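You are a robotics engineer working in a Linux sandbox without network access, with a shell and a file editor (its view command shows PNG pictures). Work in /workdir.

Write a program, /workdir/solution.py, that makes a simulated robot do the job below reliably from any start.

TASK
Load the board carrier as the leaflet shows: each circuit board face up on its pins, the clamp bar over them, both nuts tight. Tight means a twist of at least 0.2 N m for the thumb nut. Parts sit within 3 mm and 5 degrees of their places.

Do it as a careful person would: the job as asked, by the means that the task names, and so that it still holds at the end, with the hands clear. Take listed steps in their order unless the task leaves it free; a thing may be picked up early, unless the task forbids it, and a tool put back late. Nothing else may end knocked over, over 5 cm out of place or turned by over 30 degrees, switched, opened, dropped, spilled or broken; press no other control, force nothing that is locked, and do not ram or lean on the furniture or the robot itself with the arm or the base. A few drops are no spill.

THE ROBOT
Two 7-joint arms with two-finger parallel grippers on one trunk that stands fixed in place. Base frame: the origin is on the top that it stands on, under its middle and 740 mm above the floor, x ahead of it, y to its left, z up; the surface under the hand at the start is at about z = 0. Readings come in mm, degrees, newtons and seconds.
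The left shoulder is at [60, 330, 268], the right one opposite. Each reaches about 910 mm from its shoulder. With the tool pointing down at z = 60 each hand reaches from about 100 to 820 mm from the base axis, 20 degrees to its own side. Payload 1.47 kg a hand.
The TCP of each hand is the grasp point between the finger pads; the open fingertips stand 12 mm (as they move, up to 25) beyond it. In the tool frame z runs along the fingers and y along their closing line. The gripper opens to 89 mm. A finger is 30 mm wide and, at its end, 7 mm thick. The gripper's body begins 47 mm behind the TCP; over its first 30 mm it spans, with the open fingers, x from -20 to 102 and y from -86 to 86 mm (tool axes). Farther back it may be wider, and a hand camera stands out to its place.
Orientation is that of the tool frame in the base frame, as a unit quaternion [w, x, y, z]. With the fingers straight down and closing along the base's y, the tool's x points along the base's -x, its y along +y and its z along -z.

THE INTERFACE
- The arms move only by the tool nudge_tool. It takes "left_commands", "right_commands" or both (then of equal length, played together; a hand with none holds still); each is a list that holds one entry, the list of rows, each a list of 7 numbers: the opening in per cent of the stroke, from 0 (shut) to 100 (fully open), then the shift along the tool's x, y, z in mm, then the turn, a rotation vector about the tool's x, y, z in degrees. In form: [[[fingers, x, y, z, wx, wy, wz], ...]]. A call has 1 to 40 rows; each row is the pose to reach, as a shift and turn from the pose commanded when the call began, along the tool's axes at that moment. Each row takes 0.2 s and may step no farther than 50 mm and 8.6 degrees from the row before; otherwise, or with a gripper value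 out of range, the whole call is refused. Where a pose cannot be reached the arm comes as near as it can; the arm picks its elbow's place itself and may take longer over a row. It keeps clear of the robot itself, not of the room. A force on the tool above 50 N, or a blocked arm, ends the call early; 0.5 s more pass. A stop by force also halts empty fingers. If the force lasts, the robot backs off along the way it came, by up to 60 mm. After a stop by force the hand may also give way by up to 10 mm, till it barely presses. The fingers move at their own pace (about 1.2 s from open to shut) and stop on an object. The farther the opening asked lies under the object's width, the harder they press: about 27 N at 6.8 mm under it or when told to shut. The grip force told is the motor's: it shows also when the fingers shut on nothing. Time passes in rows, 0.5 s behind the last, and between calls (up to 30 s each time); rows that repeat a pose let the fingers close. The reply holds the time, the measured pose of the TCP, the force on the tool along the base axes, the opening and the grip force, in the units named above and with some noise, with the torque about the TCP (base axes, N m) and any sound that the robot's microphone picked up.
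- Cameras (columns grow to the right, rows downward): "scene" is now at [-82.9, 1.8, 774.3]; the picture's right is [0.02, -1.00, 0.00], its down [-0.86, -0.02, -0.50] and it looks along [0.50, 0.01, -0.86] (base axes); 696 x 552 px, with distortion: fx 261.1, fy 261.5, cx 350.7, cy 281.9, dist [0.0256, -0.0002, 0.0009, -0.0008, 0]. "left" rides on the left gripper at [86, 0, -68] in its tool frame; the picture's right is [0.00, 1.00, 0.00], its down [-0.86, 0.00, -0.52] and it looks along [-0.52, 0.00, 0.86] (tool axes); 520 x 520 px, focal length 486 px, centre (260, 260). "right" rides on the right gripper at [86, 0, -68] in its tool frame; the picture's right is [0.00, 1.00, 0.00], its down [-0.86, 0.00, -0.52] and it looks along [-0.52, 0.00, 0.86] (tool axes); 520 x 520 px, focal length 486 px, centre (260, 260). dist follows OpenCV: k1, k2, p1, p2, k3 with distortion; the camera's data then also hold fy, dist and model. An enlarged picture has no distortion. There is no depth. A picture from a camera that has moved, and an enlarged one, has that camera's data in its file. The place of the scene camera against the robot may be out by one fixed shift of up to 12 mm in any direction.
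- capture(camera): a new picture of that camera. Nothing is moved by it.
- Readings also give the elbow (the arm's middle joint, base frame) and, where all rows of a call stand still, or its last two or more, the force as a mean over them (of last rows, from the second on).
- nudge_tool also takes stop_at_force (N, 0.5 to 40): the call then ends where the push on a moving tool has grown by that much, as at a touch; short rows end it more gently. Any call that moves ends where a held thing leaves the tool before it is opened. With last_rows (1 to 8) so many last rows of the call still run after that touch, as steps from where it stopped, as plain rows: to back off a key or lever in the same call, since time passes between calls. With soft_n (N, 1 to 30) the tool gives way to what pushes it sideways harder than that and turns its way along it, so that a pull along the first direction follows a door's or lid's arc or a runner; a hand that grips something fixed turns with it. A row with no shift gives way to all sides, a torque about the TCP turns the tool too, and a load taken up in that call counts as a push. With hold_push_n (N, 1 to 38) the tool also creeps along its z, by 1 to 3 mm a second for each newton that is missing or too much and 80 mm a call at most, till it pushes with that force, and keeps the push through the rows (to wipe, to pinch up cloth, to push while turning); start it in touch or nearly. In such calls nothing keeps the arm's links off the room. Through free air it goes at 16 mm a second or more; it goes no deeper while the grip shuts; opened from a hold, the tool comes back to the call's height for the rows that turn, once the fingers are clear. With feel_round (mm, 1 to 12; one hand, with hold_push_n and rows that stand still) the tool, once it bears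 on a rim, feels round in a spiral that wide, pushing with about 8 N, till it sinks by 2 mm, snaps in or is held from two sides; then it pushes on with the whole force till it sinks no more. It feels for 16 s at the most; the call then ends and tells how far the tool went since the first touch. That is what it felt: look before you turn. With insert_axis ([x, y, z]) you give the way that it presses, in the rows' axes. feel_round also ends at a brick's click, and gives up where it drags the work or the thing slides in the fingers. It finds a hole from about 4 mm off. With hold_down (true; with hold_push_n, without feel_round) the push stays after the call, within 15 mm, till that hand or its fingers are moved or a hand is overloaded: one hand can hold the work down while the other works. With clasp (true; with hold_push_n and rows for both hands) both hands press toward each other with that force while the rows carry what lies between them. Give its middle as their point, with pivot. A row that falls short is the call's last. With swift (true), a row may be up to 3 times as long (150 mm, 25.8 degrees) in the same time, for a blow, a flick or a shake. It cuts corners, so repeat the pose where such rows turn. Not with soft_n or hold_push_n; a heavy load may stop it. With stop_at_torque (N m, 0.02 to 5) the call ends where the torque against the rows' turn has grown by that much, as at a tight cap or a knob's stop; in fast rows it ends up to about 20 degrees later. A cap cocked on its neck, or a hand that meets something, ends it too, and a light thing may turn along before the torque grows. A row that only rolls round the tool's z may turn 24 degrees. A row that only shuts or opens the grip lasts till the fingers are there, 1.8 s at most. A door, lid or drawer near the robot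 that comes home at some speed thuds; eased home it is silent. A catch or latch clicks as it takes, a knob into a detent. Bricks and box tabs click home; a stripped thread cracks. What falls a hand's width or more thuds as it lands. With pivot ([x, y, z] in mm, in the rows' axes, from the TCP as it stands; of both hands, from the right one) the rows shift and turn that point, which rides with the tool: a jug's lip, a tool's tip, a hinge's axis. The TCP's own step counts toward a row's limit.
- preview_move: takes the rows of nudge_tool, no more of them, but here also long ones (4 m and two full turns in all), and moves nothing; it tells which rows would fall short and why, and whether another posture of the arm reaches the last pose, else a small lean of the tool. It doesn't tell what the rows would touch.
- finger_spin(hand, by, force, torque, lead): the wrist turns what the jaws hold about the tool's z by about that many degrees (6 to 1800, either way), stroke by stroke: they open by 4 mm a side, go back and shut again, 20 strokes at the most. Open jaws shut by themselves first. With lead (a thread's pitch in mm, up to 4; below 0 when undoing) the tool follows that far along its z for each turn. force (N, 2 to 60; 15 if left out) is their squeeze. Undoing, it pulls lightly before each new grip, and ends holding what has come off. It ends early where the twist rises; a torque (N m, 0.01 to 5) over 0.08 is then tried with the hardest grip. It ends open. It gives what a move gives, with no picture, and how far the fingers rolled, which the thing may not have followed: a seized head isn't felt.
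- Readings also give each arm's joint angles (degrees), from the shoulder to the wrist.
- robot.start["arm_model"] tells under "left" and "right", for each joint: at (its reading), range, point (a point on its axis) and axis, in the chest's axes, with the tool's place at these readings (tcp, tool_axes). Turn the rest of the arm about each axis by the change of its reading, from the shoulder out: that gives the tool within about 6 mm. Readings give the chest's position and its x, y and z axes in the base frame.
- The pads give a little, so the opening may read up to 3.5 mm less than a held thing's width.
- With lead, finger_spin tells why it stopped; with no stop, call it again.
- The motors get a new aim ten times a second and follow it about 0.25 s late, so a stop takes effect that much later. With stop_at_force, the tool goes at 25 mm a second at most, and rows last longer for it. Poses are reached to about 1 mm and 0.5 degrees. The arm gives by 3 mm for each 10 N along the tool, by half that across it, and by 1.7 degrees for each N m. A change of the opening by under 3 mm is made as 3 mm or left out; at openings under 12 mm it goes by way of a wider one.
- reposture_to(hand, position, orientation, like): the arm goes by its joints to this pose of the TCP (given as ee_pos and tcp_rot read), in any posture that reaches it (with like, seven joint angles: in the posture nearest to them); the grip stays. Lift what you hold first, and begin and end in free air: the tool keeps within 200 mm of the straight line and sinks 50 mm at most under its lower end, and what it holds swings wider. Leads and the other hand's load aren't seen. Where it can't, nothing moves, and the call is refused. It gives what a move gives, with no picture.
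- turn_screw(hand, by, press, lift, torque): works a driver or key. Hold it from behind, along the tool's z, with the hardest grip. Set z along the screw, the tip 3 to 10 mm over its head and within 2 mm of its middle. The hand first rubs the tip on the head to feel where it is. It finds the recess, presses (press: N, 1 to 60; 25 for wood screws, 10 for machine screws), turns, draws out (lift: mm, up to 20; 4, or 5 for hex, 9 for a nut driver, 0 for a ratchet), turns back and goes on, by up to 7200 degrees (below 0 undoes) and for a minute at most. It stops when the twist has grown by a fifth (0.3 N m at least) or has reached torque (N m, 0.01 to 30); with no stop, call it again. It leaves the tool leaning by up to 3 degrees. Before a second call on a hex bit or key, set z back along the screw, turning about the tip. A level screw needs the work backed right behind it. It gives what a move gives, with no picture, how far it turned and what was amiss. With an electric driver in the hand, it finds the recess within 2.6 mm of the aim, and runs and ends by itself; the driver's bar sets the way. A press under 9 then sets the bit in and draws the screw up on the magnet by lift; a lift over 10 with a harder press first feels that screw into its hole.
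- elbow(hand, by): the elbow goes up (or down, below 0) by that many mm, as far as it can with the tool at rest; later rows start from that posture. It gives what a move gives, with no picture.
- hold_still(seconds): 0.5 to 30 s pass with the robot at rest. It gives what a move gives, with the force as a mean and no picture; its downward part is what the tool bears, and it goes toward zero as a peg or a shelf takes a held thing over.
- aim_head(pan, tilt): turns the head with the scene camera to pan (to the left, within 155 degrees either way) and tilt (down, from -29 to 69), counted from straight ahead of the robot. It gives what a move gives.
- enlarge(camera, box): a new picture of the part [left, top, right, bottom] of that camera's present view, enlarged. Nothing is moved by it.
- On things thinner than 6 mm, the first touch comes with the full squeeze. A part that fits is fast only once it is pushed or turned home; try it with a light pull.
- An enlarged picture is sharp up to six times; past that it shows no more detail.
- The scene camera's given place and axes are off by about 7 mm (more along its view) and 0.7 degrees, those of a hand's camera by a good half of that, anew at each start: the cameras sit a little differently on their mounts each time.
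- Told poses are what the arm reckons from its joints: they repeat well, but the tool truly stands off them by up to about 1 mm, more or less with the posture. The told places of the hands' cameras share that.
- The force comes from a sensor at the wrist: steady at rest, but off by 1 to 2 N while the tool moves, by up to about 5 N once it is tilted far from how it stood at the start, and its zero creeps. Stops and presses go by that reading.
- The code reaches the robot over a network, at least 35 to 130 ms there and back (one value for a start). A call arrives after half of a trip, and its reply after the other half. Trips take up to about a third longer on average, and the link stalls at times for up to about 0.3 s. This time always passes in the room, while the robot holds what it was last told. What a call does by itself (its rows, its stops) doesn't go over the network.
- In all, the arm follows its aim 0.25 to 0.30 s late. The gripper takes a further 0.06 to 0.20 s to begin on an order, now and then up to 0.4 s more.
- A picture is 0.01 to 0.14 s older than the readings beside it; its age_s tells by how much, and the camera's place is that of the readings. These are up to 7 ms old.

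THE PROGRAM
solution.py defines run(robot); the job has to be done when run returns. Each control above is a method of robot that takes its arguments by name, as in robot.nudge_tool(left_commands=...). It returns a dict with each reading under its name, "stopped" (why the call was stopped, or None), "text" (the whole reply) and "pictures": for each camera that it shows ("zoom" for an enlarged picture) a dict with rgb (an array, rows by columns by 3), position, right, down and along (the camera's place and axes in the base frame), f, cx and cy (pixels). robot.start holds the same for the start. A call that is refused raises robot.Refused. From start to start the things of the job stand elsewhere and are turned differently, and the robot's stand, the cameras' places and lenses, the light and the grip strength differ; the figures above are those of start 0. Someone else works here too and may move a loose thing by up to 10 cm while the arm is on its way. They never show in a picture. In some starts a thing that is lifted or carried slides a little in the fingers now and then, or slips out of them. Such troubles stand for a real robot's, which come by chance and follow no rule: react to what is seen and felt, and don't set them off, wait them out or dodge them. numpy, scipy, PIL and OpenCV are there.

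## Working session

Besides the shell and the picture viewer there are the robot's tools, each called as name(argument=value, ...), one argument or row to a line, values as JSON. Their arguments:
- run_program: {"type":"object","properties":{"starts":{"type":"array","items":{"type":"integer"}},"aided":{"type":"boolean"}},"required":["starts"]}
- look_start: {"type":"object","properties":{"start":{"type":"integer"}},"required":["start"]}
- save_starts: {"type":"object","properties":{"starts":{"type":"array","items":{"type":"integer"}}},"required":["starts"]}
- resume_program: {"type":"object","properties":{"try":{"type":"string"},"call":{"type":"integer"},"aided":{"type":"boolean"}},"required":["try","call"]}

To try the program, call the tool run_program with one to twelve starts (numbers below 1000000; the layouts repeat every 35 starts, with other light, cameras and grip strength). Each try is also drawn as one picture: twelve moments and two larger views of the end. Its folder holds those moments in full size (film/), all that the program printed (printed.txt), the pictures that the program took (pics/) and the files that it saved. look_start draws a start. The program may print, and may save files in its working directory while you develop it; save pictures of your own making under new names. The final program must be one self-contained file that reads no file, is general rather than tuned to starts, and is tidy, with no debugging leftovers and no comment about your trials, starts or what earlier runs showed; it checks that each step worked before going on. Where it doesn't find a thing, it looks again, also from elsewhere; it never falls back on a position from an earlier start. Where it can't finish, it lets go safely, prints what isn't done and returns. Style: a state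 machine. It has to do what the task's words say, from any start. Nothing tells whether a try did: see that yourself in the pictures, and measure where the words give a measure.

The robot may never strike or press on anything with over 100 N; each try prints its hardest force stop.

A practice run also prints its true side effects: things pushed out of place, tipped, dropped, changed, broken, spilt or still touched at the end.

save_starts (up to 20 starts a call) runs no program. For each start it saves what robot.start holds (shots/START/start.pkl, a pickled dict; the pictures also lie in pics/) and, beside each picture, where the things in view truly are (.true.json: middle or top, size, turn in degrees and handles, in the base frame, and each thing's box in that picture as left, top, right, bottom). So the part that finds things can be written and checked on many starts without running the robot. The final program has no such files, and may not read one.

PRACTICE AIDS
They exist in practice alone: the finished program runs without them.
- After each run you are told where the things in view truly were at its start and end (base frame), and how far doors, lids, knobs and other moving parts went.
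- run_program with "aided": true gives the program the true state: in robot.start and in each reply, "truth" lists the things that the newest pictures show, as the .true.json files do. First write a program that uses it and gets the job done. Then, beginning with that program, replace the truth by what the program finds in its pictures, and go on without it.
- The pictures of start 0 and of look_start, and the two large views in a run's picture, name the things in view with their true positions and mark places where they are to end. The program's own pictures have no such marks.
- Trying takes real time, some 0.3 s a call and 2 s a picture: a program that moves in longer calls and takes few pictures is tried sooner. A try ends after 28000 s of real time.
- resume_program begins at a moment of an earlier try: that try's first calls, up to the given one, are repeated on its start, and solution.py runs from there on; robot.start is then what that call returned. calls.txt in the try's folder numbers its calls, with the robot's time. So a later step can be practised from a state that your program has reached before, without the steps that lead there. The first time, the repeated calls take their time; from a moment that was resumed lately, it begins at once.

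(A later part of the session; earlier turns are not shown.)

View /workdir/m0.png

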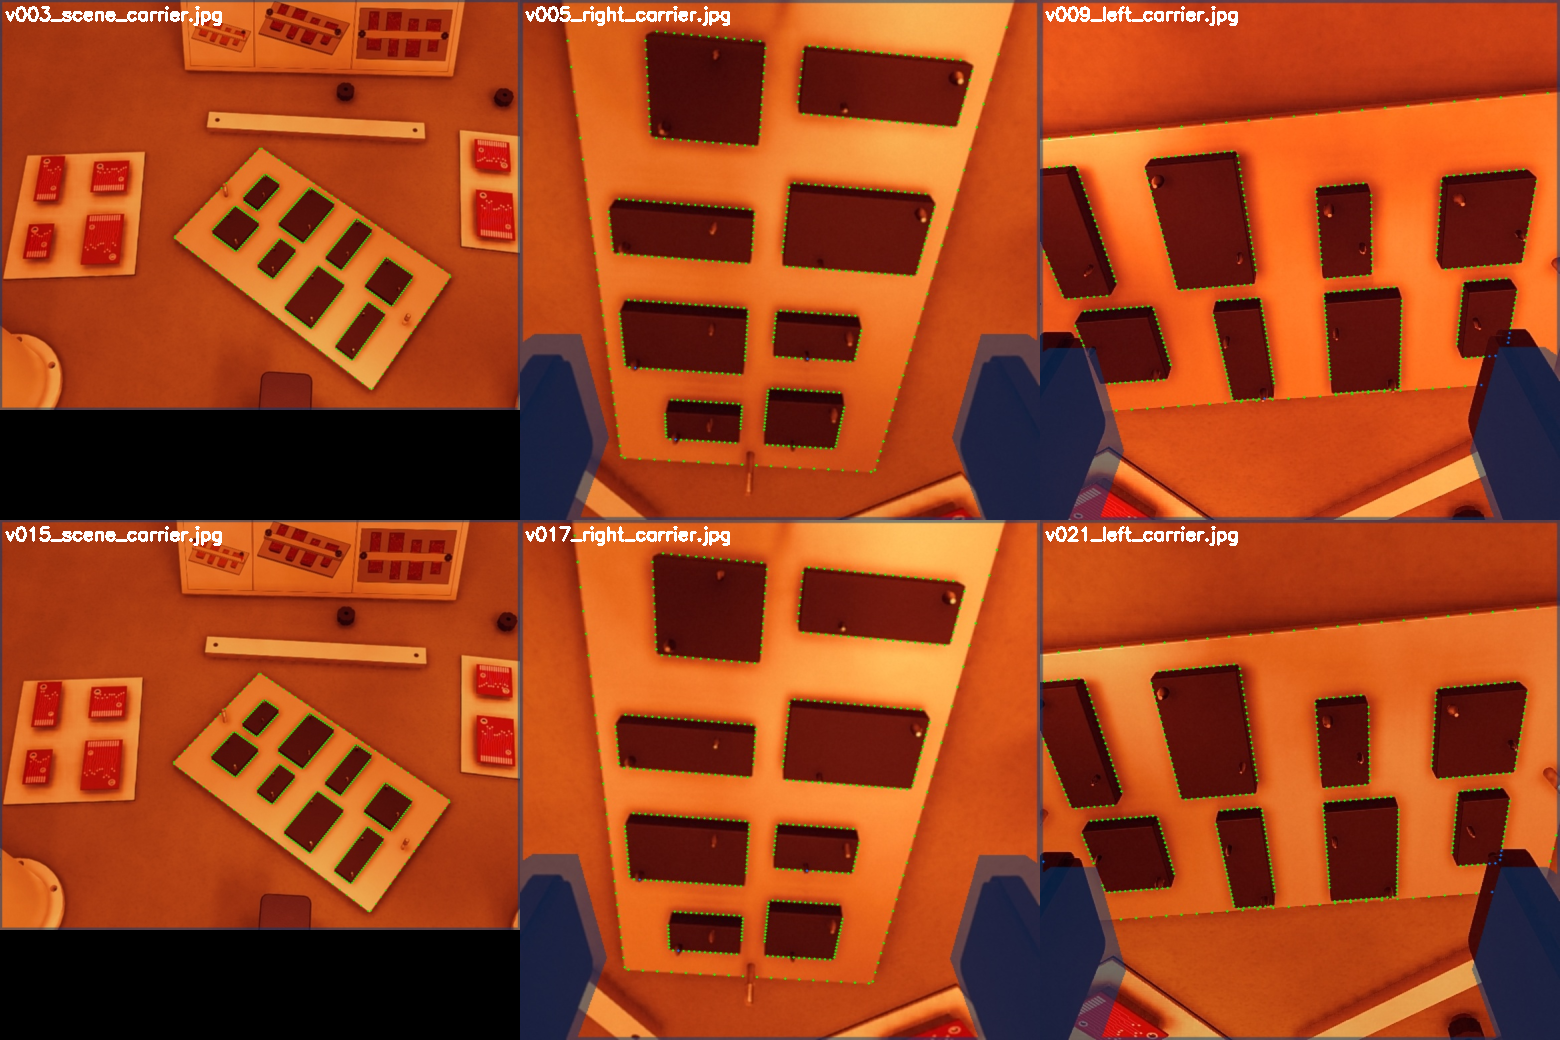

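```bash
cd /workdir; wc -l dev/p*.py dev/dbg.py; ls runs | tail -30; cat runs/030_start166/log.txt | cut -c1-220 | head -150
```

```text
  286 dev/p1.py
  290 dev/p2.py
  390 dev/p3.py
  816 dev/p4.py
   71 dev/dbg.py
 1853 total
024_start78
024_start80
024_start85
024_start88
024_start90
024_start91
024_start92
025_start0
026_start0
027_start0
028_start0
028_start12
028_start19
028_start3
029_start12
029_start19
029_start23
029_start3
030_start142
030_start145
030_start147
030_start148
030_start150
030_start155
030_start158
030_start160
030_start162
030_start166
030_start171
030_start174
STATE SURVEY  t=0 call 0
   go left [493. 254. 478.] q [ 70.   0. -60.  75.   0. 105.   0.] dq 26.4 err [-0.33  0.32 -0.42  0.24  0.1  -0.12] 
   go right [ 493. -254.  478.] q [ 70.   0. -60.  75.   0. 105.   0.] dq 5.7 err [ 0.03  0.04  0.56 -0.22 -0.14  0.02] 
   fit carrier v003_scene [258.47 -27.02  11.89] yaw -168.58 tilt 1.08 score 0.99 seen 1.00
STATE CALIBRATE  t=9 call 7
   room 552.0 [580.46  60.46   0.    -0.    -0.   -91.36]
   go right [205. -72. 165.] q [  99.  -38.  -37.  155.  -26.   60. -138.] dq 1.6 err [ 0.05  0.24  0.27 -0.11 -0.04  0.01] 
   move [204.9 -72.1 165. ] err [ 0.11 -0.05  0.13 -0.11 -0.04  0.01] F [ 0.2 -0.1 -0.1] T [0.   0.02 0.  ] o 88.7  
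   go right [246.  42. 165.] q [ 70.  -6.  -6. 134.  -1.  51. -36.] dq 1.4 err [ 0.38  0.2   0.4   0.01 -0.16  0.02] 
   move [246.4  41.9 165. ] err [-0.16  0.3  -0.    0.01 -0.16 -0.14] F [-0.1 -0.1  0.2] T [ 0.01 -0.02  0.  ] o 88.7  
   go right [329. -27. 165.] q [ 74.  -8. -25. 136.  -5.  51.  52.] dq 7.8 err [ 0.39  0.04  0.09 -0.   -0.11 -0.  ] 
   move [328.5 -27.1 165. ] err [ 0.29  0.26 -0.09 -0.    0.   -0.23] F [ 0.  -0.1 -0.1] T [0.02 0.01 0.  ] o 88.7  
   go right [224. -88. 165.] q [  8. -44.  45. 155.  33.  64. 148.] dq 0.3 err [ 0.04 -0.21 -0.37 -0.2  -0.11 -0.  ] 
   move [223.5 -87.7 165. ] err [ 0.26 -0.13  0.27 -0.26 -0.01 -0.26] F [-0.1  0.2  0.2] T [-0.03 -0.01  0.  ] o 88.7  
   fit carrier v005_right [254.71 -35.5   11.  ] yaw -168.07 tilt 0.02 score 0.99 seen 0.98
   mount right [-0.82 -2.55 -7.03 -0.46 -0.24 -0.15]
   go right [ 493. -254.  478.] q [ 70.   0. -60.  75.   0. 105.   0.] dq 9.8 err [-0.3   0.18 -0.04  0.13 -0.22  0.13] 
   go left [201.   9. 165.] q [ 105.  -23.  -37.  146.  -17.   54. -140.] dq 3.3 err [ 0.07 -0.32  0.31 -0.16 -0.07  0.25] 
   move [201.1   9.5 165. ] err [ 0.04  0.1  -0.41 -0.05 -0.11 -0.11] F [ 0.1 -0.2  0. ] T [0.03 0.02 0.  ] o 88.7  
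   go left [ 243. -104.  165.] q [ 83.   5. -16. 123.   2.  53. -34.] dq 6.1 err [ 0.45 -0.15 -0.23 -0.02 -0.32 -0.17] 
   move [ 242.5 -104.4  165. ] err [-0.43 -0.16  0.13 -0.01 -0.16 -0.01] F [ 0.3 -0.3 -0.1] T [0.05 0.05 0.01] o 88.7  
   go left [325. -36. 165.] q [ 60.   1.  -6. 127.   0.  52.  54.] dq 21.2 err [-0.09  0.06  0.04  0.22 -0.21 -0.  ] 
   move [324.6 -35.5 164.8] err [-0.19 -0.26 -0.14  0.22 -0.1   0.11] F [ 0.1 -0.3 -0.1] T [0.04 0.02 0.  ] o 88.7  
   go left [220.  25. 165.] q [ -4. -41.  61. 145.  40.  65. 150.] dq 0.4 err [ 0.05  0.12  0.09  0.09 -0.05  0.02] 
   move [219.7  25.1 165. ] err [ 0.07  0.21 -0.19  0.13 -0.21  0.12] F [ 0.1 -0.2 -0.1] T [0.03 0.01 0.01] o 88.7  
   fit carrier v009_left [254.38 -33.99  11.  ] yaw -168.21 tilt 0.03 score 0.99 seen 0.99
   mount left [ 3.53  2.61 -4.28 -0.19  0.13 -0.02]
   scene error [-5.44  7.8  -1.    0.18  0.75 -0.86]
   room 540.0 [575.74  55.27   0.    -0.    -0.   -90.87]
STATE LOCATE  t=47 call 32
   found [('bar', 491, 39, 101, 1.0), ('lar', 235, 179, 79, 1.0), ('lar', 269, -229, -97, 1.0), ('nar', 260, -312, 83, 1.0), ('nar', 345, 242, -101, 1.0), ('nut', 476, 258, 0, 1.0), ('sma', 356, -324, 83, 1.0), ('sma', 2
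STATE CHOOSE  t=47 call 32
STATE APPROACH narrow board on pad 1 t=47 call 32
   pick [(1.7, 'left', (-90, 0, 0), 0.4), (3.0, 'right', (90, 0, 0), 0.4), (3.1, 'right', (-90, 0, 0), 0.4), (6.7, 'left', (90, 0, 0), 0.4)]
   grip 43.0 -> 43.1 0.1 F [ 0.1 -0.1  0. ] 
   go left [345. 242.  94.] q [  0. -21.  18. 162.  10.  39.  -2.] dq 0.2 err [-0.15 -0.53  0.24 -0.09 -0.14  0.03] 
   move [344.8 242.3  93.7] err [ 0.05  0.45 -0.04 -0.07 -0.02 -0.08] F [ 0.  -0.2  0. ] T [ 0.03  0.   -0.01] o 43.1  
   cands v013_left [('narrow', 344, 243, 17, 1, 1.0, 1.0)]
   fit narrow v013_left [343.56 243.17  16.6 ] yaw -101.36 tilt 0.00 score 1.00 seen 1.00
STATE GRASP narrow board on pad 1 t=72 call 36
   move [343.6 243.2  57.7] err [-0.46 -0.37  0.   -0.13 -0.1   0.  ] F [ 0.1 -0.1 -0.2] T [0.   0.01 0.  ] o 43.1  
   move [343.6 243.2  33.7] err [ 0.04 -0.27 -0.4  -0.11  0.01 -0.11] F [-0.1 -0.2 -0.2] T [ 0.04 -0.01  0.  ] o 43.1  
   fit between v014_left [343.04 242.58  17.29] yaw -101.34 tilt 0.23 score 0.99 seen 1.00
   bite 7.903462014142043
   grip 25.0 -> 34.0 16.6 F [-0.1 -0.2  0.1] 
   move [343.6 243.2  47.7] err [ 0.04 -0.07 -0.1  -0.11  0.01 -0.11] F [ 0.2 -0.4 -0.3] T [ 0.05  0.03 -0.01] o 34.0  
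   move [343.6 243.2  95.7] err [-0.06  0.13  0.6  -0.11  0.01 -0.11] F [ 0.  -0.3 -0.4] T [0.04 0.   0.  ] o 34.0  
STATE CARRY narrow board on pad 1 t=80 call 42
   go left [364. -25.  99.] q [ 26.  11.  23. 127.  -6.  43. -24.] dq 0.7 err [-0.9  -0.89  0.22  0.03 -0.12 -0.11] 
   move [364.  -25.5  99.3] err [ 0.69  1.06 -0.22  0.03 -0.12 -0.11] F [ 0.1 -0.3 -0.3] T [0.04 0.01 0.  ] o 34.0  
STATE INSERT narrow board on pad 1 t=84 call 44
   fit held v015_left [364.41 -23.66  83.17] yaw -168.02 tilt 1.75 score 1.00 seen 0.79
   slid [ 0.11 -0.66  0.77  0.11  1.71  0.08]
   fit carrier v015_left [254.16 -33.63  10.84] yaw -168.28 tilt 0.36 score 1.00 seen 0.26
   move [370.6 -55.2  50.9] err [ 0.01 -0.19  0.74 -0.1  -0.25 -0.02] F [ 0.  -0.2 -0.3] T [0.03 0.01 0.  ] o 34.0  
   move [370.6 -55.2  35.9] err [-0.29  0.01  3.94  0.04 -0.08  0.06] F [0.  0.3 0.4] T [0.   0.02 0.  ] o 34.0 stopped in row 11 (left hand): the force on the tool changed by as muc 
   height 1.4408728657081546
   grip 43.0 -> 42.8 0.0 F [ 0.  -0.2 -0.1] 
   move [372.5 -54.9  99.8] err [-0.28  0.73  0.13  0.05 -0.08 -0.01] F [ 0.  -0.3  0. ] T [0.05 0.   0.  ] o 42.8  
STATE VERIFY narrow board on pad 1 t=92 call 49
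   fit carrier v016_left [254.42 -33.94  11.06] yaw -168.30 tilt 0.25 score 0.99 seen 0.30
   fit placed v016_left [369.89 -54.66  23.5 ] yaw -168.35 tilt 0.27 score 0.98 seen 1.00
   placed 0.9022904028468933 0.27797797907355154 0.8420457806657708
STATE CHOOSE narrow board on pad 1 t=92 call 50
STATE APPROACH large board on pad 2 t=92 call 50
   pick [(2.9, 'left', (-90, 0, 0), 0.4), (5.3, 'left', (90, 0, 0), 0.4), (8.0, 'right', (90, 0, 0), 0.4), (8.1, 'right', (-90, 0, 0), 0.4)]
   grip 59.0 -> 58.7 0.0 F [ 0.  -0.4 -0.1] 
   go left [ 269. -228.   93.] q [59. 33. 12. 95. -9. 53. 68.] dq 1.4 err [ 0.12  0.33 -0.25  0.13 -0.1  -0.18] 
   move [ 269.  -228.5   92.6] err [-0.02  0.06 -0.05  0.13 -0.1  -0.07] F [ 0.  -0.5 -0.1] T [0.08 0.   0.  ] o 58.7  
   cands v017_left [('large', 269, -229, 18, 0, 1.0, 1.0)]
   fit large v017_left [ 267.9  -228.75   16.6 ] yaw -96.95 tilt 0.00 score 1.00 seen 1.00
STATE GRASP large board on pad 2 t=98 call 54
   move [ 267.9 -228.7   55.8] err [ 0.3  -0.45  0.3   0.11 -0.01 -0.18] F [-0.1 -0.5 -0.2] T [ 0.06 -0.01  0.  ] o 58.7  
   move [ 267.9 -228.7   31.8] err [-0.3   0.25  0.4   0.11 -0.12 -0.29] F [ 0.1 -0.5  0.1] T [0.08 0.01 0.  ] o 58.7  
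   fit between v018_left [ 268.54 -229.08   17.99] yaw -96.86 tilt 0.29 score 0.97 seen 1.00
   bite 7.1320643466837055
   grip 41.0 -> 50.0 17.7 F [ 0.1 -0.7  0.5] 
   move [ 267.9 -228.7   45.8] err [-0.2  -0.35 -0.1   0.11 -0.12 -0.18] F [ 0.  -0.4 -0.1] T [0.05 0.   0.  ] o 50.0  
   move [ 267.9 -228.7   93.8] err [-0.    0.35  0.4   0.11 -0.01 -0.18] F [ 0.1 -0.5 -0.1] T [0.06 0.   0.  ] o 50.0  
STATE CARRY large board on pad 2 t=107 call 60
   go left [295. -40.  98.] q [ 55.   6.   2. 134.  -1.  41. -20.] dq 1.0 err [-0.45 -0.3  -0.5  -0.01  0.05  0.07] 
   move [295.1 -39.6  98.3] err [ 0.2   0.3   0.41  0.08 -0.02 -0.01] F [-0.1 -0.6  0. ] T [0.09 0.   0.  ] o 50.0  
STATE INSERT large board on pad 2 t=111 call 62
   fit held v019_left [295.63 -40.33  84.53] yaw -168.16 tilt 1.04 score 1.00 seen 0.83
   slid [-0.07  0.75  1.43 -0.18  0.95  0.12]
   fit carrier v019_left [254.49 -34.12  11.11] yaw -168.28 tilt 0.32 score 0.96 seen 0.31
   move [301.5 -68.1  49.4] err [-0.03 -0.06  0.23 -0.06 -0.07 -0.12] F [ 0.2 -0.4 -0.1] T [0.07 0.02 0.  ] o 50.0  
   move [301.5 -68.1  34.4] err [-0.33  0.04  3.43 -0.15  0.   -0.12] F [-0.2 -0.4  0.3] T [ 0.06 -0.03 -0.01] o 50.0 stopped in row 10 (left hand): the force on the tool changed by as muc 
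   height 0.929540831233858
   grip 59.0 -> 58.7 0.1 F [ 0.1 -0.6 -0.1] 
   move [302.4 -67.9  97.8] err [-0.57  0.6   0.61 -0.06 -0.07 -0.12] F [ 0.  -0.4  0. ] T [ 0.06  0.   -0.01] o 58.7  
STATE VERIFY large board on pad 2 t=118 call 67
   fit carrier v020_left [254.42 -34.3   11.52] yaw -168.07 tilt 0.29 score 0.95 seen 0.32
   fit placed v020_left [301.52 -69.07  23.44] yaw -168.18 tilt 0.35 score 0.99 seen 1.00
   placed 0.4200884289434213 0.3671963006577737 0.32156747277540987
STATE CHOOSE large board on pad 2 t=118 call 68
STATE APPROACH small board on pad 3 t=118 call 68
   pick [(3.3, 'right', (-90, 0, 0), 0.4), (9.0, 'right', (90, 0, 0), 0.4)]
   grip 43.0 -> 43.5 0.1 F [-0.4  0.   0.2] 
   go left [493. 254. 478.] q [ 70.   0. -60.  75.   0. 105.   0.] dq 14.0 err [ 0.71  0.44 -0.32 -0.1   0.13  0.11] 
   go right [251. 261.  94.] q [75. 37. -3. 87.  2. 56. 82.] dq 0.2 err [-0.26 -0.08  0.11  0.02 -0.02 -0.21] 
   move [250.6 261.1  93.8] err [-0.04 -0.07 -0.21  0.02 -0.02 -0.21] F [-0.4  0.   0. ] T [-0.01 -0.05  0.  ] o 43.5  
   cands v021_right [('small', 251, 260, 17, 1, 1.0, 1.0)]
   fit small v021_right [250.89 259.7   16.6 ] yaw -101.18 tilt 0.00 score 1.00 seen 1.00
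STATE GRASP small board on pad 3 t=126 call 73
   move [250.9 259.7  57.7] err [-0.19  0.1   0.5  -0.    0.   -0.05] F [-0.2 -0.2  0.1] T [ 0.03 -0.03  0.  ] o 43.5  
   move [250.9 259.7  33.7] err [ 0.01  0.    0.   -0.    0.   -0.05] F [-0.1  0.2  0. ] T [-0.04 -0.01  0.01] o 43.5  
   fit between v022_right [250.73 259.63  16.75] yaw -101.20 tilt 0.18 score 1.00 seen 1.00
   bite 7.499999999999993
   grip 25.0 -> 34.0 18.6 F [-0.1  0.3  0.1] 
   move [250.9 259.7  47.7] err [-0.19 -0.3  -0.4  -0.    0.   -0.05] F [0.  0.1 0. ] T [-0.01  0.01  0.01] o 34.0  
   move [250.9 259.7  95.7] err [-0.19  0.1   0.1  -0.    0.   -0.05] F [-0.3  0.3 -0.3] T [-0.05 -0.03  0.  ] o 34.0  
STATE CARRY small board on pad 3 t=136 call 79
   go right [225. -44. 100.] q [ 60. -14.   0. 155.   0.  39. 138.] dq 3.5 err [-0.05  0.25  0.32 -0.09  0.07  0.21] 
   move [224.8 -43.7 100.2] err [ 0.14  0.29  0.08 -0.09  0.07  0.05] F [0.  0.3 0. ] T [-0.05  0.01  0.01] o 34.0  
STATE INSERT small board on pad 3 t=139 call 81
   fit held v023_right [225.35 -42.92  83.3 ] yaw -168.02 tilt 0.88 score 1.00 seen 0.76
   slid [-0.56 -0.39  0.1  -0.1  -0.79  0.1 ]
   fit carrier v023_right [255.05 -35.26  11.05] yaw -168.04 tilt 0.16 score 0.93 seen 0.41
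   move [230.9 -74.5  52.1] err [-0.46 -0.51 -0.24 -0.09  0.22 -0.02] F [-0.2  0.   0. ] T [ 0.   -0.03  0.01] o 34.0  
   move [230.9 -74.5  37.1] err [-0.26  0.49  2.76 -0.09  0.22 -0.11] F [-0.3 -0.1  0.7] T [0.01 0.   0.01] o 34.0 stopped in row 11 (right hand): the force on the tool changed by as mu 
   height 0.26027686247200066
   grip 43.0 -> 42.8 0.1 F [-0.1  0.   0.2] 
   move [230.  -74.6  99.9] err [ 0.07 -0.14 -0.09  0.07  0.23 -0.02] F [ 0.  -0.1 -0.3] T [0.02 0.01 0.02] o 42.8  
STATE VERIFY small board on pad 3 t=146 call 86
   fit carrier v024_right [254.71 -35.2   11.41] yaw -167.85 tilt 0.27 score 0.94 seen 0.43
   fit placed v024_right [231.24 -73.65  23.06] yaw -167.92 tilt 0.49 score 0.99 seen 1.00
   placed 0.35523532414407466 0.49598459055251803 0.04640159135966826
STATE CHOOSE small board on pad 3 t=146 call 87
STATE APPROACH square board on pad 4 t=146 call 87
   pick [(1.9, 'left', (-90, 0, 0), 0.4), (3.8, 'right', (-90, 0, 0), 0.4), (4.4, 'right', (90, 0, 0), 0.4), (7.6, 'left', (90, 0, 0), 0.4)]
   grip 59.0 -> 58.7 0.2 F [ 0.1 -0.5 -0.1] 
   go right [ 493. -254.  478.] q [ 70.   0. -60.  75.   0. 105.   0.] dq 12.5 err [-0.37  0.57 -0.34 -0.   -0.01  0.02] 
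   go left [328. 160.  92.] q [ 47. -16. -15. 158.  -7.  37.  26.] dq 1.9 err [ 0.38  0.64  0.06 -0.09 -0.13 -0.05] 
   move [328.5 160.   91.9] err [ 0.45 -0.8   0.14 -0.09 -0.13 -0.05] F [ 0.1 -0.5 -0.1] T [0.08 0.02 0.  ] o 58.7  
   cands v025_left [('square', 327, 160, 17, 0, 1.0, 1.0)]
   fit square v025_left [326.41 159.9   16.6 ] yaw -101.31 tilt 0.00 score 1.00 seen 1.00
STATE GRASP square board on pad 4 t=155 call 92
   move [326.4 159.9  55.8] err [ 0.29 -0.2  -1.   -0.14 -0.22 -0.06] F [ 0.4 -0.5  0.1] T [0.07 0.06 0.  ] o 58.7  
   move [326.4 159.9  31.8] err [ 0.39 -0.2  -0.6  -0.14 -0.22 -0.06] F [ 0.1 -0.7  0. ] T [0.1  0.01 0.  ] o 58.7  
   fit between v026_left [326.28 159.93  17.07] yaw -101.34 tilt 0.05 score 1.00 seen 1.00
   bite 8.15692798076876
   grip 41.0 -> 50.0 17.4 F [ 0.1 -0.7  0.4] 
   move [326.4 159.9  45.8] err [ 0.39 -1.   -0.5  -0.14 -0.22 -0.06] F [ 0.1 -0.6 -0.1] T [ 0.08  0.01 -0.01] o 50.0  
   move [326.4 159.9  93.8] err [-0.01 -0.5  -0.2  -0.14 -0.22 -0.06] F [ 0.2 -0.6 -0.1] T [0.08 0.03 0.  ] o 50.0  
STATE CARRY square board on pad 4 t=164 call 98
   go left [157. -60.  98.] q [ 70.  -0.   6. 141.   0.  39.  -2.] dq 0.7 err [ 0.99  0.48 -0.18  0.01 -0.17 -0.06] 
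   move [157.3 -60.   98. ] err [-0.06 -0.77  0.08  0.01 -0.17 -0.06] F [-0.1 -0.6 -0.2] T [ 0.09 -0.01  0.  ] o 50.0  
STATE INSERT square board on pad 4 t=166 call 100
   fit held v027_left [157.1  -60.15  84.3 ] yaw -167.84 tilt 0.77 score 1.00 seen 0.80
```

```bash
cd /workdir; cat dev/p1.py
```

```text
"""Load the board carrier: eight circuit boards on their pins, the clamp bar, two thumb nuts.

Things are found by matching edge models to the pictures. The scene camera gives the overview;
the hand cameras, calibrated on the carrier, guide each grasp and each fit. Arm postures are
planned against a sphere model of the robot, the leaflet and the cabinet beside the bench.
Lengths are in mm, angles in degrees, and poses are 4 x 4 matrices.
"""
from copy import copy
from dataclasses import dataclass, replace
from enum import Enum, auto
from itertools import product
from operator import itemgetter

import cv2
import numpy as np
from scipy.ndimage import map_coordinates, maximum_filter
from scipy.optimize import linear_sum_assignment
from scipy.spatial.transform import Rotation


# ---------------------------------------------------------------- poses

def turn(vector):
    """The rotation matrix of a rotation vector."""
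    return cv2.Rodrigues(np.radians(np.asarray(vector, float)))[0]


def pose_at(x=0.0, y=0.0, z=0.0, yaw=0.0):
    pose = np.eye(4)
    pose[:3, :3], pose[:3, 3] = turn([0, 0, yaw]), (x, y, z)
    return pose


def turned(vector):
    pose = np.eye(4)
    pose[:3, :3] = turn(vector)
    return pose


def inverse(pose):
    return np.linalg.inv(pose)


def carry(pose, points):
    return np.asarray(points, float) @ pose[:3, :3].T + pose[:3, 3]


def as_step(pose):
    """Shift and rotation vector of a pose."""
    return np.r_[pose[:3, 3], Rotation.from_matrix(pose[:3, :3]).as_rotvec(degrees=True)]


def stepped(pose, step):
    """The pose shifted, and turned about its own origin, along the base axes."""
    moved = pose.copy()
    moved[:3, 3] += step[:3]
    moved[:3, :3] = turn(step[3:]) @ pose[:3, :3]
    return moved


def raised(pose, by):
    return pose_at(z=by) @ pose


def yaw_of(pose):
    return float(np.degrees(np.arctan2(pose[1, 0], pose[0, 0])))


def tilt_of(pose):
    return float(np.degrees(np.arccos(np.clip(abs(pose[2, 2]), 0, 1))))


def level(pose, z):
    return pose_at(pose[0, 3], pose[1, 3], z, yaw_of(pose))


def apart(a, b):
    """The distance between two poses, seen from above."""
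    return float(np.linalg.norm(a[:2, 3] - b[:2, 3]))


def wrap(angle):
    return (angle + 180.0) % 360.0 - 180.0


FINGERS_DOWN = turned([0, 180, 0])


# ---------------------------------------------------------------- the things of the job

PLATE_TOP, PAD_TOP, PIN_TOP, STUD_TOP, STUD_OFFSET = 11.0, 21.0, 29.5, 41.0, 146.0
REST_PLATE, REST_TOP, REST_CELL = 4.0, 15.0, (85, 95)
PAD_INSET, REST_INSET = (8, 2), (12, 16)    # by how much a pad and a block of a rest are smaller than their board
BOARD_THICK, BAR_THICK = 1.6, 12.0
NUT_TALL, HEAD_TALL, HEAD_RADIUS, COLLAR_RADIUS, NUT_BORE = 18.0, 12.0, 13.6, 9.5, 3.3
NUT_LEAN = 58.0     # of a nut that rests on the rims of its collar and its head
CARRIER_SIZE = (320, 184)
BENCH_WIDE, BENCH_NEAR, BENCH_FAR = 1150.0, 60.0, 750.0
LEAFLET_WIDE, LEAFLET_LONG, LEAFLET_DEEP, LEAFLET_TALL, LEAFLET_RISE = 420.0, 305.0, 195.0, 267.0, 60.0
BOARD_SIZES = {'narrow': (34, 72), 'large': (50, 72), 'small': (34, 50), 'square': (50, 50)}

# The leaflet's steps 2 and 3: kind of board, middle of its pad on the carrier, and the side of its
# rest (1 on the left, -1 on the right).
PADS = [('narrow', -109, 43, 1), ('large', -39, 43, -1), ('small', 31, 32, 1), ('square', 101, 32, 1),
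        ('square', -101, -32, -1), ('narrow', -31, -43, -1), ('large', 39, -43, 1), ('small', 109, -32, -1)]

# An edge sample is a row: place, outward direction, +1 if the outside is brighter, height of the
# side wall under it, colour channel, widest search that can't mistake it, least contrast.
GREEN, REDNESS, RED = range(3)
PLACE, OUTWARD, SIGN, WALL, CHANNEL, LIMIT, CONTRAST = slice(0, 3), slice(3, 5), 5, 6, 7, 8, 9


def edges(points, outward, z, sign, channel, wall=0.0, limit=99.0, contrast=8.0):
    rows = np.zeros((len(points), 10))
    rows[:, :2], rows[:, 2], rows[:, OUTWARD] = points, z, outward
    rows[:, SIGN:] = sign, wall, channel, limit, contrast
    return rows


def rectangle(middle, size, spacing, least=3, **look):
    rows = []
    for outward in np.array([(1, 0), (-1, 0), (0, 1), (0, -1)]):
        along = np.abs(outward[::-1])
        length = float(along @ size)
        steps = np.linspace(-1, 1, max(least, int(length / spacing))) * (length / 2 - 2.5)
        points = np.add(middle, outward * size / 2) + steps[:, None] * along
        rows.append(edges(points, outward, **look))
    return np.vstack(rows)


def circle(middle, radius, count, **look):
    angles = np.arange(count) * 2 * np.pi / count
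    outward = np.c_[np.cos(angles), np.sin(angles)]
    return edges(middle + radius * outward, outward, **look)


def placed(rows, pose):
    rows = rows.copy()
    rows[:, PLACE] = carry(pose, rows[:, PLACE])
    rows[:, OUTWARD] = rows[:, OUTWARD] @ pose[:2, :2].T
    return rows


def board_holes(wide, long):
    return (9.4 - wide / 2, long / 2 - 8.75), (wide / 2 - 8.95, 19.05 - long / 2)


def board_outline(wide, long):
    return rectangle((0, 0.15), (wide, long - 0.3), 3.5, z=0, sign=-1, channel=REDNESS, wall=2.0)


def board_edges(wide, long):
    """Outline, the rings round the two holes and the row of contacts."""
    gold, (big, small) = dict(z=0, sign=-1, channel=GREEN), board_holes(wide, long)
    count = int((wide - 8) / 3.2)
    pitch = (wide - 8.15) / count
    row = np.c_[(np.arange(count) - (count - 1) / 2) * pitch + 0.2, np.full(count, -long / 2)]
    return np.vstack([
        board_outline(wide, long), circle(big, 4.45, 16, **gold), circle(small, 3.5, 14, **gold),
        edges(row + (0, 9.95), (0, 1), **gold),
        edges(row + (0, 2.05), (0, -1), limit=1.3, **gold),
        edges(row + (0.3 * pitch, 6), (1, 0), limit=0.9, **gold),
        edges(row + (-0.3 * pitch, 6), (-1, 0), limit=0.9, **gold)])


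@dataclass
class Shape:
    """A thing's edge model. Its frame lies in the middle of its top."""
    edges: np.ndarray
    size: tuple = (0, 0, 0)
    period: float = 360.0       # it looks the same after this turn; 0 if round
    grain: float = 1.5          # mm a pixel at which it is searched for
    doubts: tuple = (0,)        # turns by which a search may be out
    rolls: tuple = (0,)         # about its x, by which it may lie askew

    def outline(self, camera):
        """The edges that show from this place in the shape's frame."""
        return self.edges

    def corners(self, margin=0.0):
        x, y, z = self.size
        return np.array([(i * (x / 2 + margin), j * (y / 2 + margin), -k * z)
                         for i in (-1, 1) for j in (-1, 1) for k in (0, 1)])

    def underside(self):
        x, y, z = self.size
        return np.array(list(product(np.linspace(-x / 2, x / 2, x // 5), np.linspace(-y / 2, y / 2, y // 5), [-z])))


class LyingNut(Shape):
    """A nut that has tipped over by an angle. What shows is its dark head, less what the bright collar hides."""

    def __init__(self, angle):
        self.body = pose_at(z=-HEAD_RADIUS) @ turned([0, -angle, 0]) @ pose_at(z=HEAD_TALL / 2)     # the nut's frame
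        super().__init__(self.outline(np.array([0, 0, 1e4])), (12, 26, 2 * HEAD_RADIUS),
                         grain=2.0, doubts=tuple(range(0, 360, 30)))

    def outline(self, camera):
        def ring(radius, z):
            """A ring round the nut's axis, as the camera sees it on the level of the head's middle."""
            rays = carry(self.body, circle((0, 0), radius, 24, z=z, sign=1, channel=RED)[:, PLACE]) - camera
            return camera[:2] - rays[:, :2] * (HEAD_RADIUS + camera[2]) / rays[:, 2:]

        def paint(radius, ends, value):
            points = np.vstack([ring(radius, end) for end in ends])
            cv2.fillConvexPoly(mask, cv2.convexHull(np.round(4 * points + 128).astype(np.int32)), value)

        def unit(vectors):
            return vectors / (np.linalg.norm(vectors, axis=1, keepdims=True) + 1e-9)

        mask, facing = np.zeros((256, 256), np.uint8), unit(carry(inverse(self.body), [camera]))[0, 2]
        paint(HEAD_RADIUS, (0, -HEAD_TALL), 1)
        if facing < 0:
            paint(COLLAR_RADIUS, (-HEAD_TALL, -NUT_TALL), 0)
        cells = np.vstack(cv2.findContours(mask, cv2.RETR_LIST, cv2.CHAIN_APPROX_NONE)[0])[::6, 0]
        slopes = np.stack(np.gradient(cv2.GaussianBlur(np.float32(mask), (0, 0), 3))[::-1], -1)
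        rows = [edges((cells - 128) / 4, -unit(slopes[cells[:, 1], cells[:, 0]]), -HEAD_RADIUS, 1, RED)]
        if facing > 0.6:
            hole = ring(NUT_BORE, 0)
            rows.append(edges(hole, unit(hole - hole.mean(axis=0)), -HEAD_RADIUS, 1, RED, limit=1.3, contrast=3))
        return np.vstack(rows)


SHAPES = {}
for kind, size in BOARD_SIZES.items():
    SHAPES[kind] = Shape(board_edges(*size), (*size, BOARD_THICK), doubts=(0, 180))
    SHAPES[f'{kind} overturned'] = Shape(board_outline(*size), (*size, BOARD_THICK), period=180)
SHAPES['bar'] = Shape(np.vstack(
    [rectangle((0, 0), (320, 27.75), 5, least=16, z=0, sign=-1, channel=GREEN)]
    + [circle((x, 0), 3.75, 16, z=0, sign=1, channel=GREEN) for x in (-STUD_OFFSET, STUD_OFFSET)]),
    (320, 28, BAR_THICK), period=180, grain=2.5)
SHAPES['bar askew'] = replace(SHAPES['bar'], rolls=(-18, 18), edges=np.vstack([
    SHAPES['bar'].edges, rectangle((0, 0), (320, 27.75), 7, z=0, sign=-1, channel=GREEN, wall=BAR_THICK)]))
SHAPES['bar on its side'] = Shape(rectangle((0, 0), (320, BAR_THICK), 5, least=8, z=0, sign=-1, channel=GREEN),
                                  (320, 12, 28), period=180, grain=2.5)
SHAPES['nut'] = Shape(np.vstack([
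    circle((0, 0), HEAD_RADIUS, 40, z=0, sign=1, channel=RED, wall=12),
    circle((0, 0), NUT_BORE, 20, z=0, sign=1, channel=RED, limit=1.3, contrast=3)]),
    (26, 26, NUT_TALL), period=0, grain=2.0)
SHAPES['nut overturned'] = replace(SHAPES['nut'], edges=np.vstack([
    circle((0, 0), HEAD_RADIUS, 24, z=HEAD_TALL - NUT_TALL, sign=1, channel=RED, wall=HEAD_TALL),
    circle((0, 0), COLLAR_RADIUS, 30, z=0, sign=-1, channel=RED),
    circle((0, 0), NUT_BORE, 16, z=0, sign=1, channel=RED)]))
SHAPES['nut on its side'], SHAPES['nut leaning'] = LyingNut(90), LyingNut(NUT_LEAN)
LEAFLET = Shape(rectangle((0, LEAFLET_LONG / 2), (LEAFLET_WIDE, LEAFLET_LONG), 8,
                          z=0, sign=-1, channel=GREEN), (LEAFLET_WIDE, LEAFLET_LONG, 0))
BAR_SEAT = pose_at(z=PAD_TOP + BOARD_THICK + BAR_THICK - PLATE_TOP)


def pad_seat(index):
    """Where a board belongs, in the carrier's frame (the middle of the plate's top)."""
    _, x, y, _ = PADS[index]
    return pose_at(x, y + np.sign(y), PAD_TOP + BOARD_THICK - PLATE_TOP, 0 if y > 0 else 180)


def nut_seat(side):
    return pose_at(side * STUD_OFFSET, 0, NUT_TALL) @ BAR_SEAT


def carrier_shape(loaded=()):
    """The carrier as it looks with boards on these pads. Once it is full, the bar may hide its middle."""
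    full = len(loaded) == len(PADS)
    rows = [rectangle((0, 0), (318.8, 182.8), 3 if full else 10, z=-1.1, sign=-1, channel=GREEN)]
    for index, (kind, x, y, _) in enumerate(PADS):
        if index in loaded:
            rows.append(placed(SHAPES[kind].edges[::3], pad_seat(index)))
        else:
            rows.append(rectangle((x, y), np.subtract(BOARD_SIZES[kind], PAD_INSET), 3.5, z=PAD_TOP - PLATE_TOP,
                                  sign=1, channel=GREEN, wall=PAD_TOP - PLATE_TOP))
    rows = np.vstack(rows)
    return Shape(rows[np.abs(rows[:, 1]) > 22] if full else rows, (*CARRIER_SIZE, PLATE_TOP),
                 grain=3.0, doubts=(0, 180))


class Ground:
    """The bench and the things on it, as boxes: the pose of each one's top, and its size."""

    def __init__(self, boxes):
        self.frames = inverse(np.array([pose for pose, _ in boxes]))
        self.halves = np.array([size for _, size in boxes])[:, None] / 2 + 1

    def depths(self, points):
        """How deep each point lies in the ground; below 0 if it is over it."""
        local = points @ self.frames[:, :3, :3].transpose(0, 2, 1) + self.frames[:, None, :3, 3]
        inside = np.all(np.abs(local[..., :2]) < self.halves, axis=-1)
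        return -np.where(inside, local[..., 2], points[:, 2]).min(axis=0)
```

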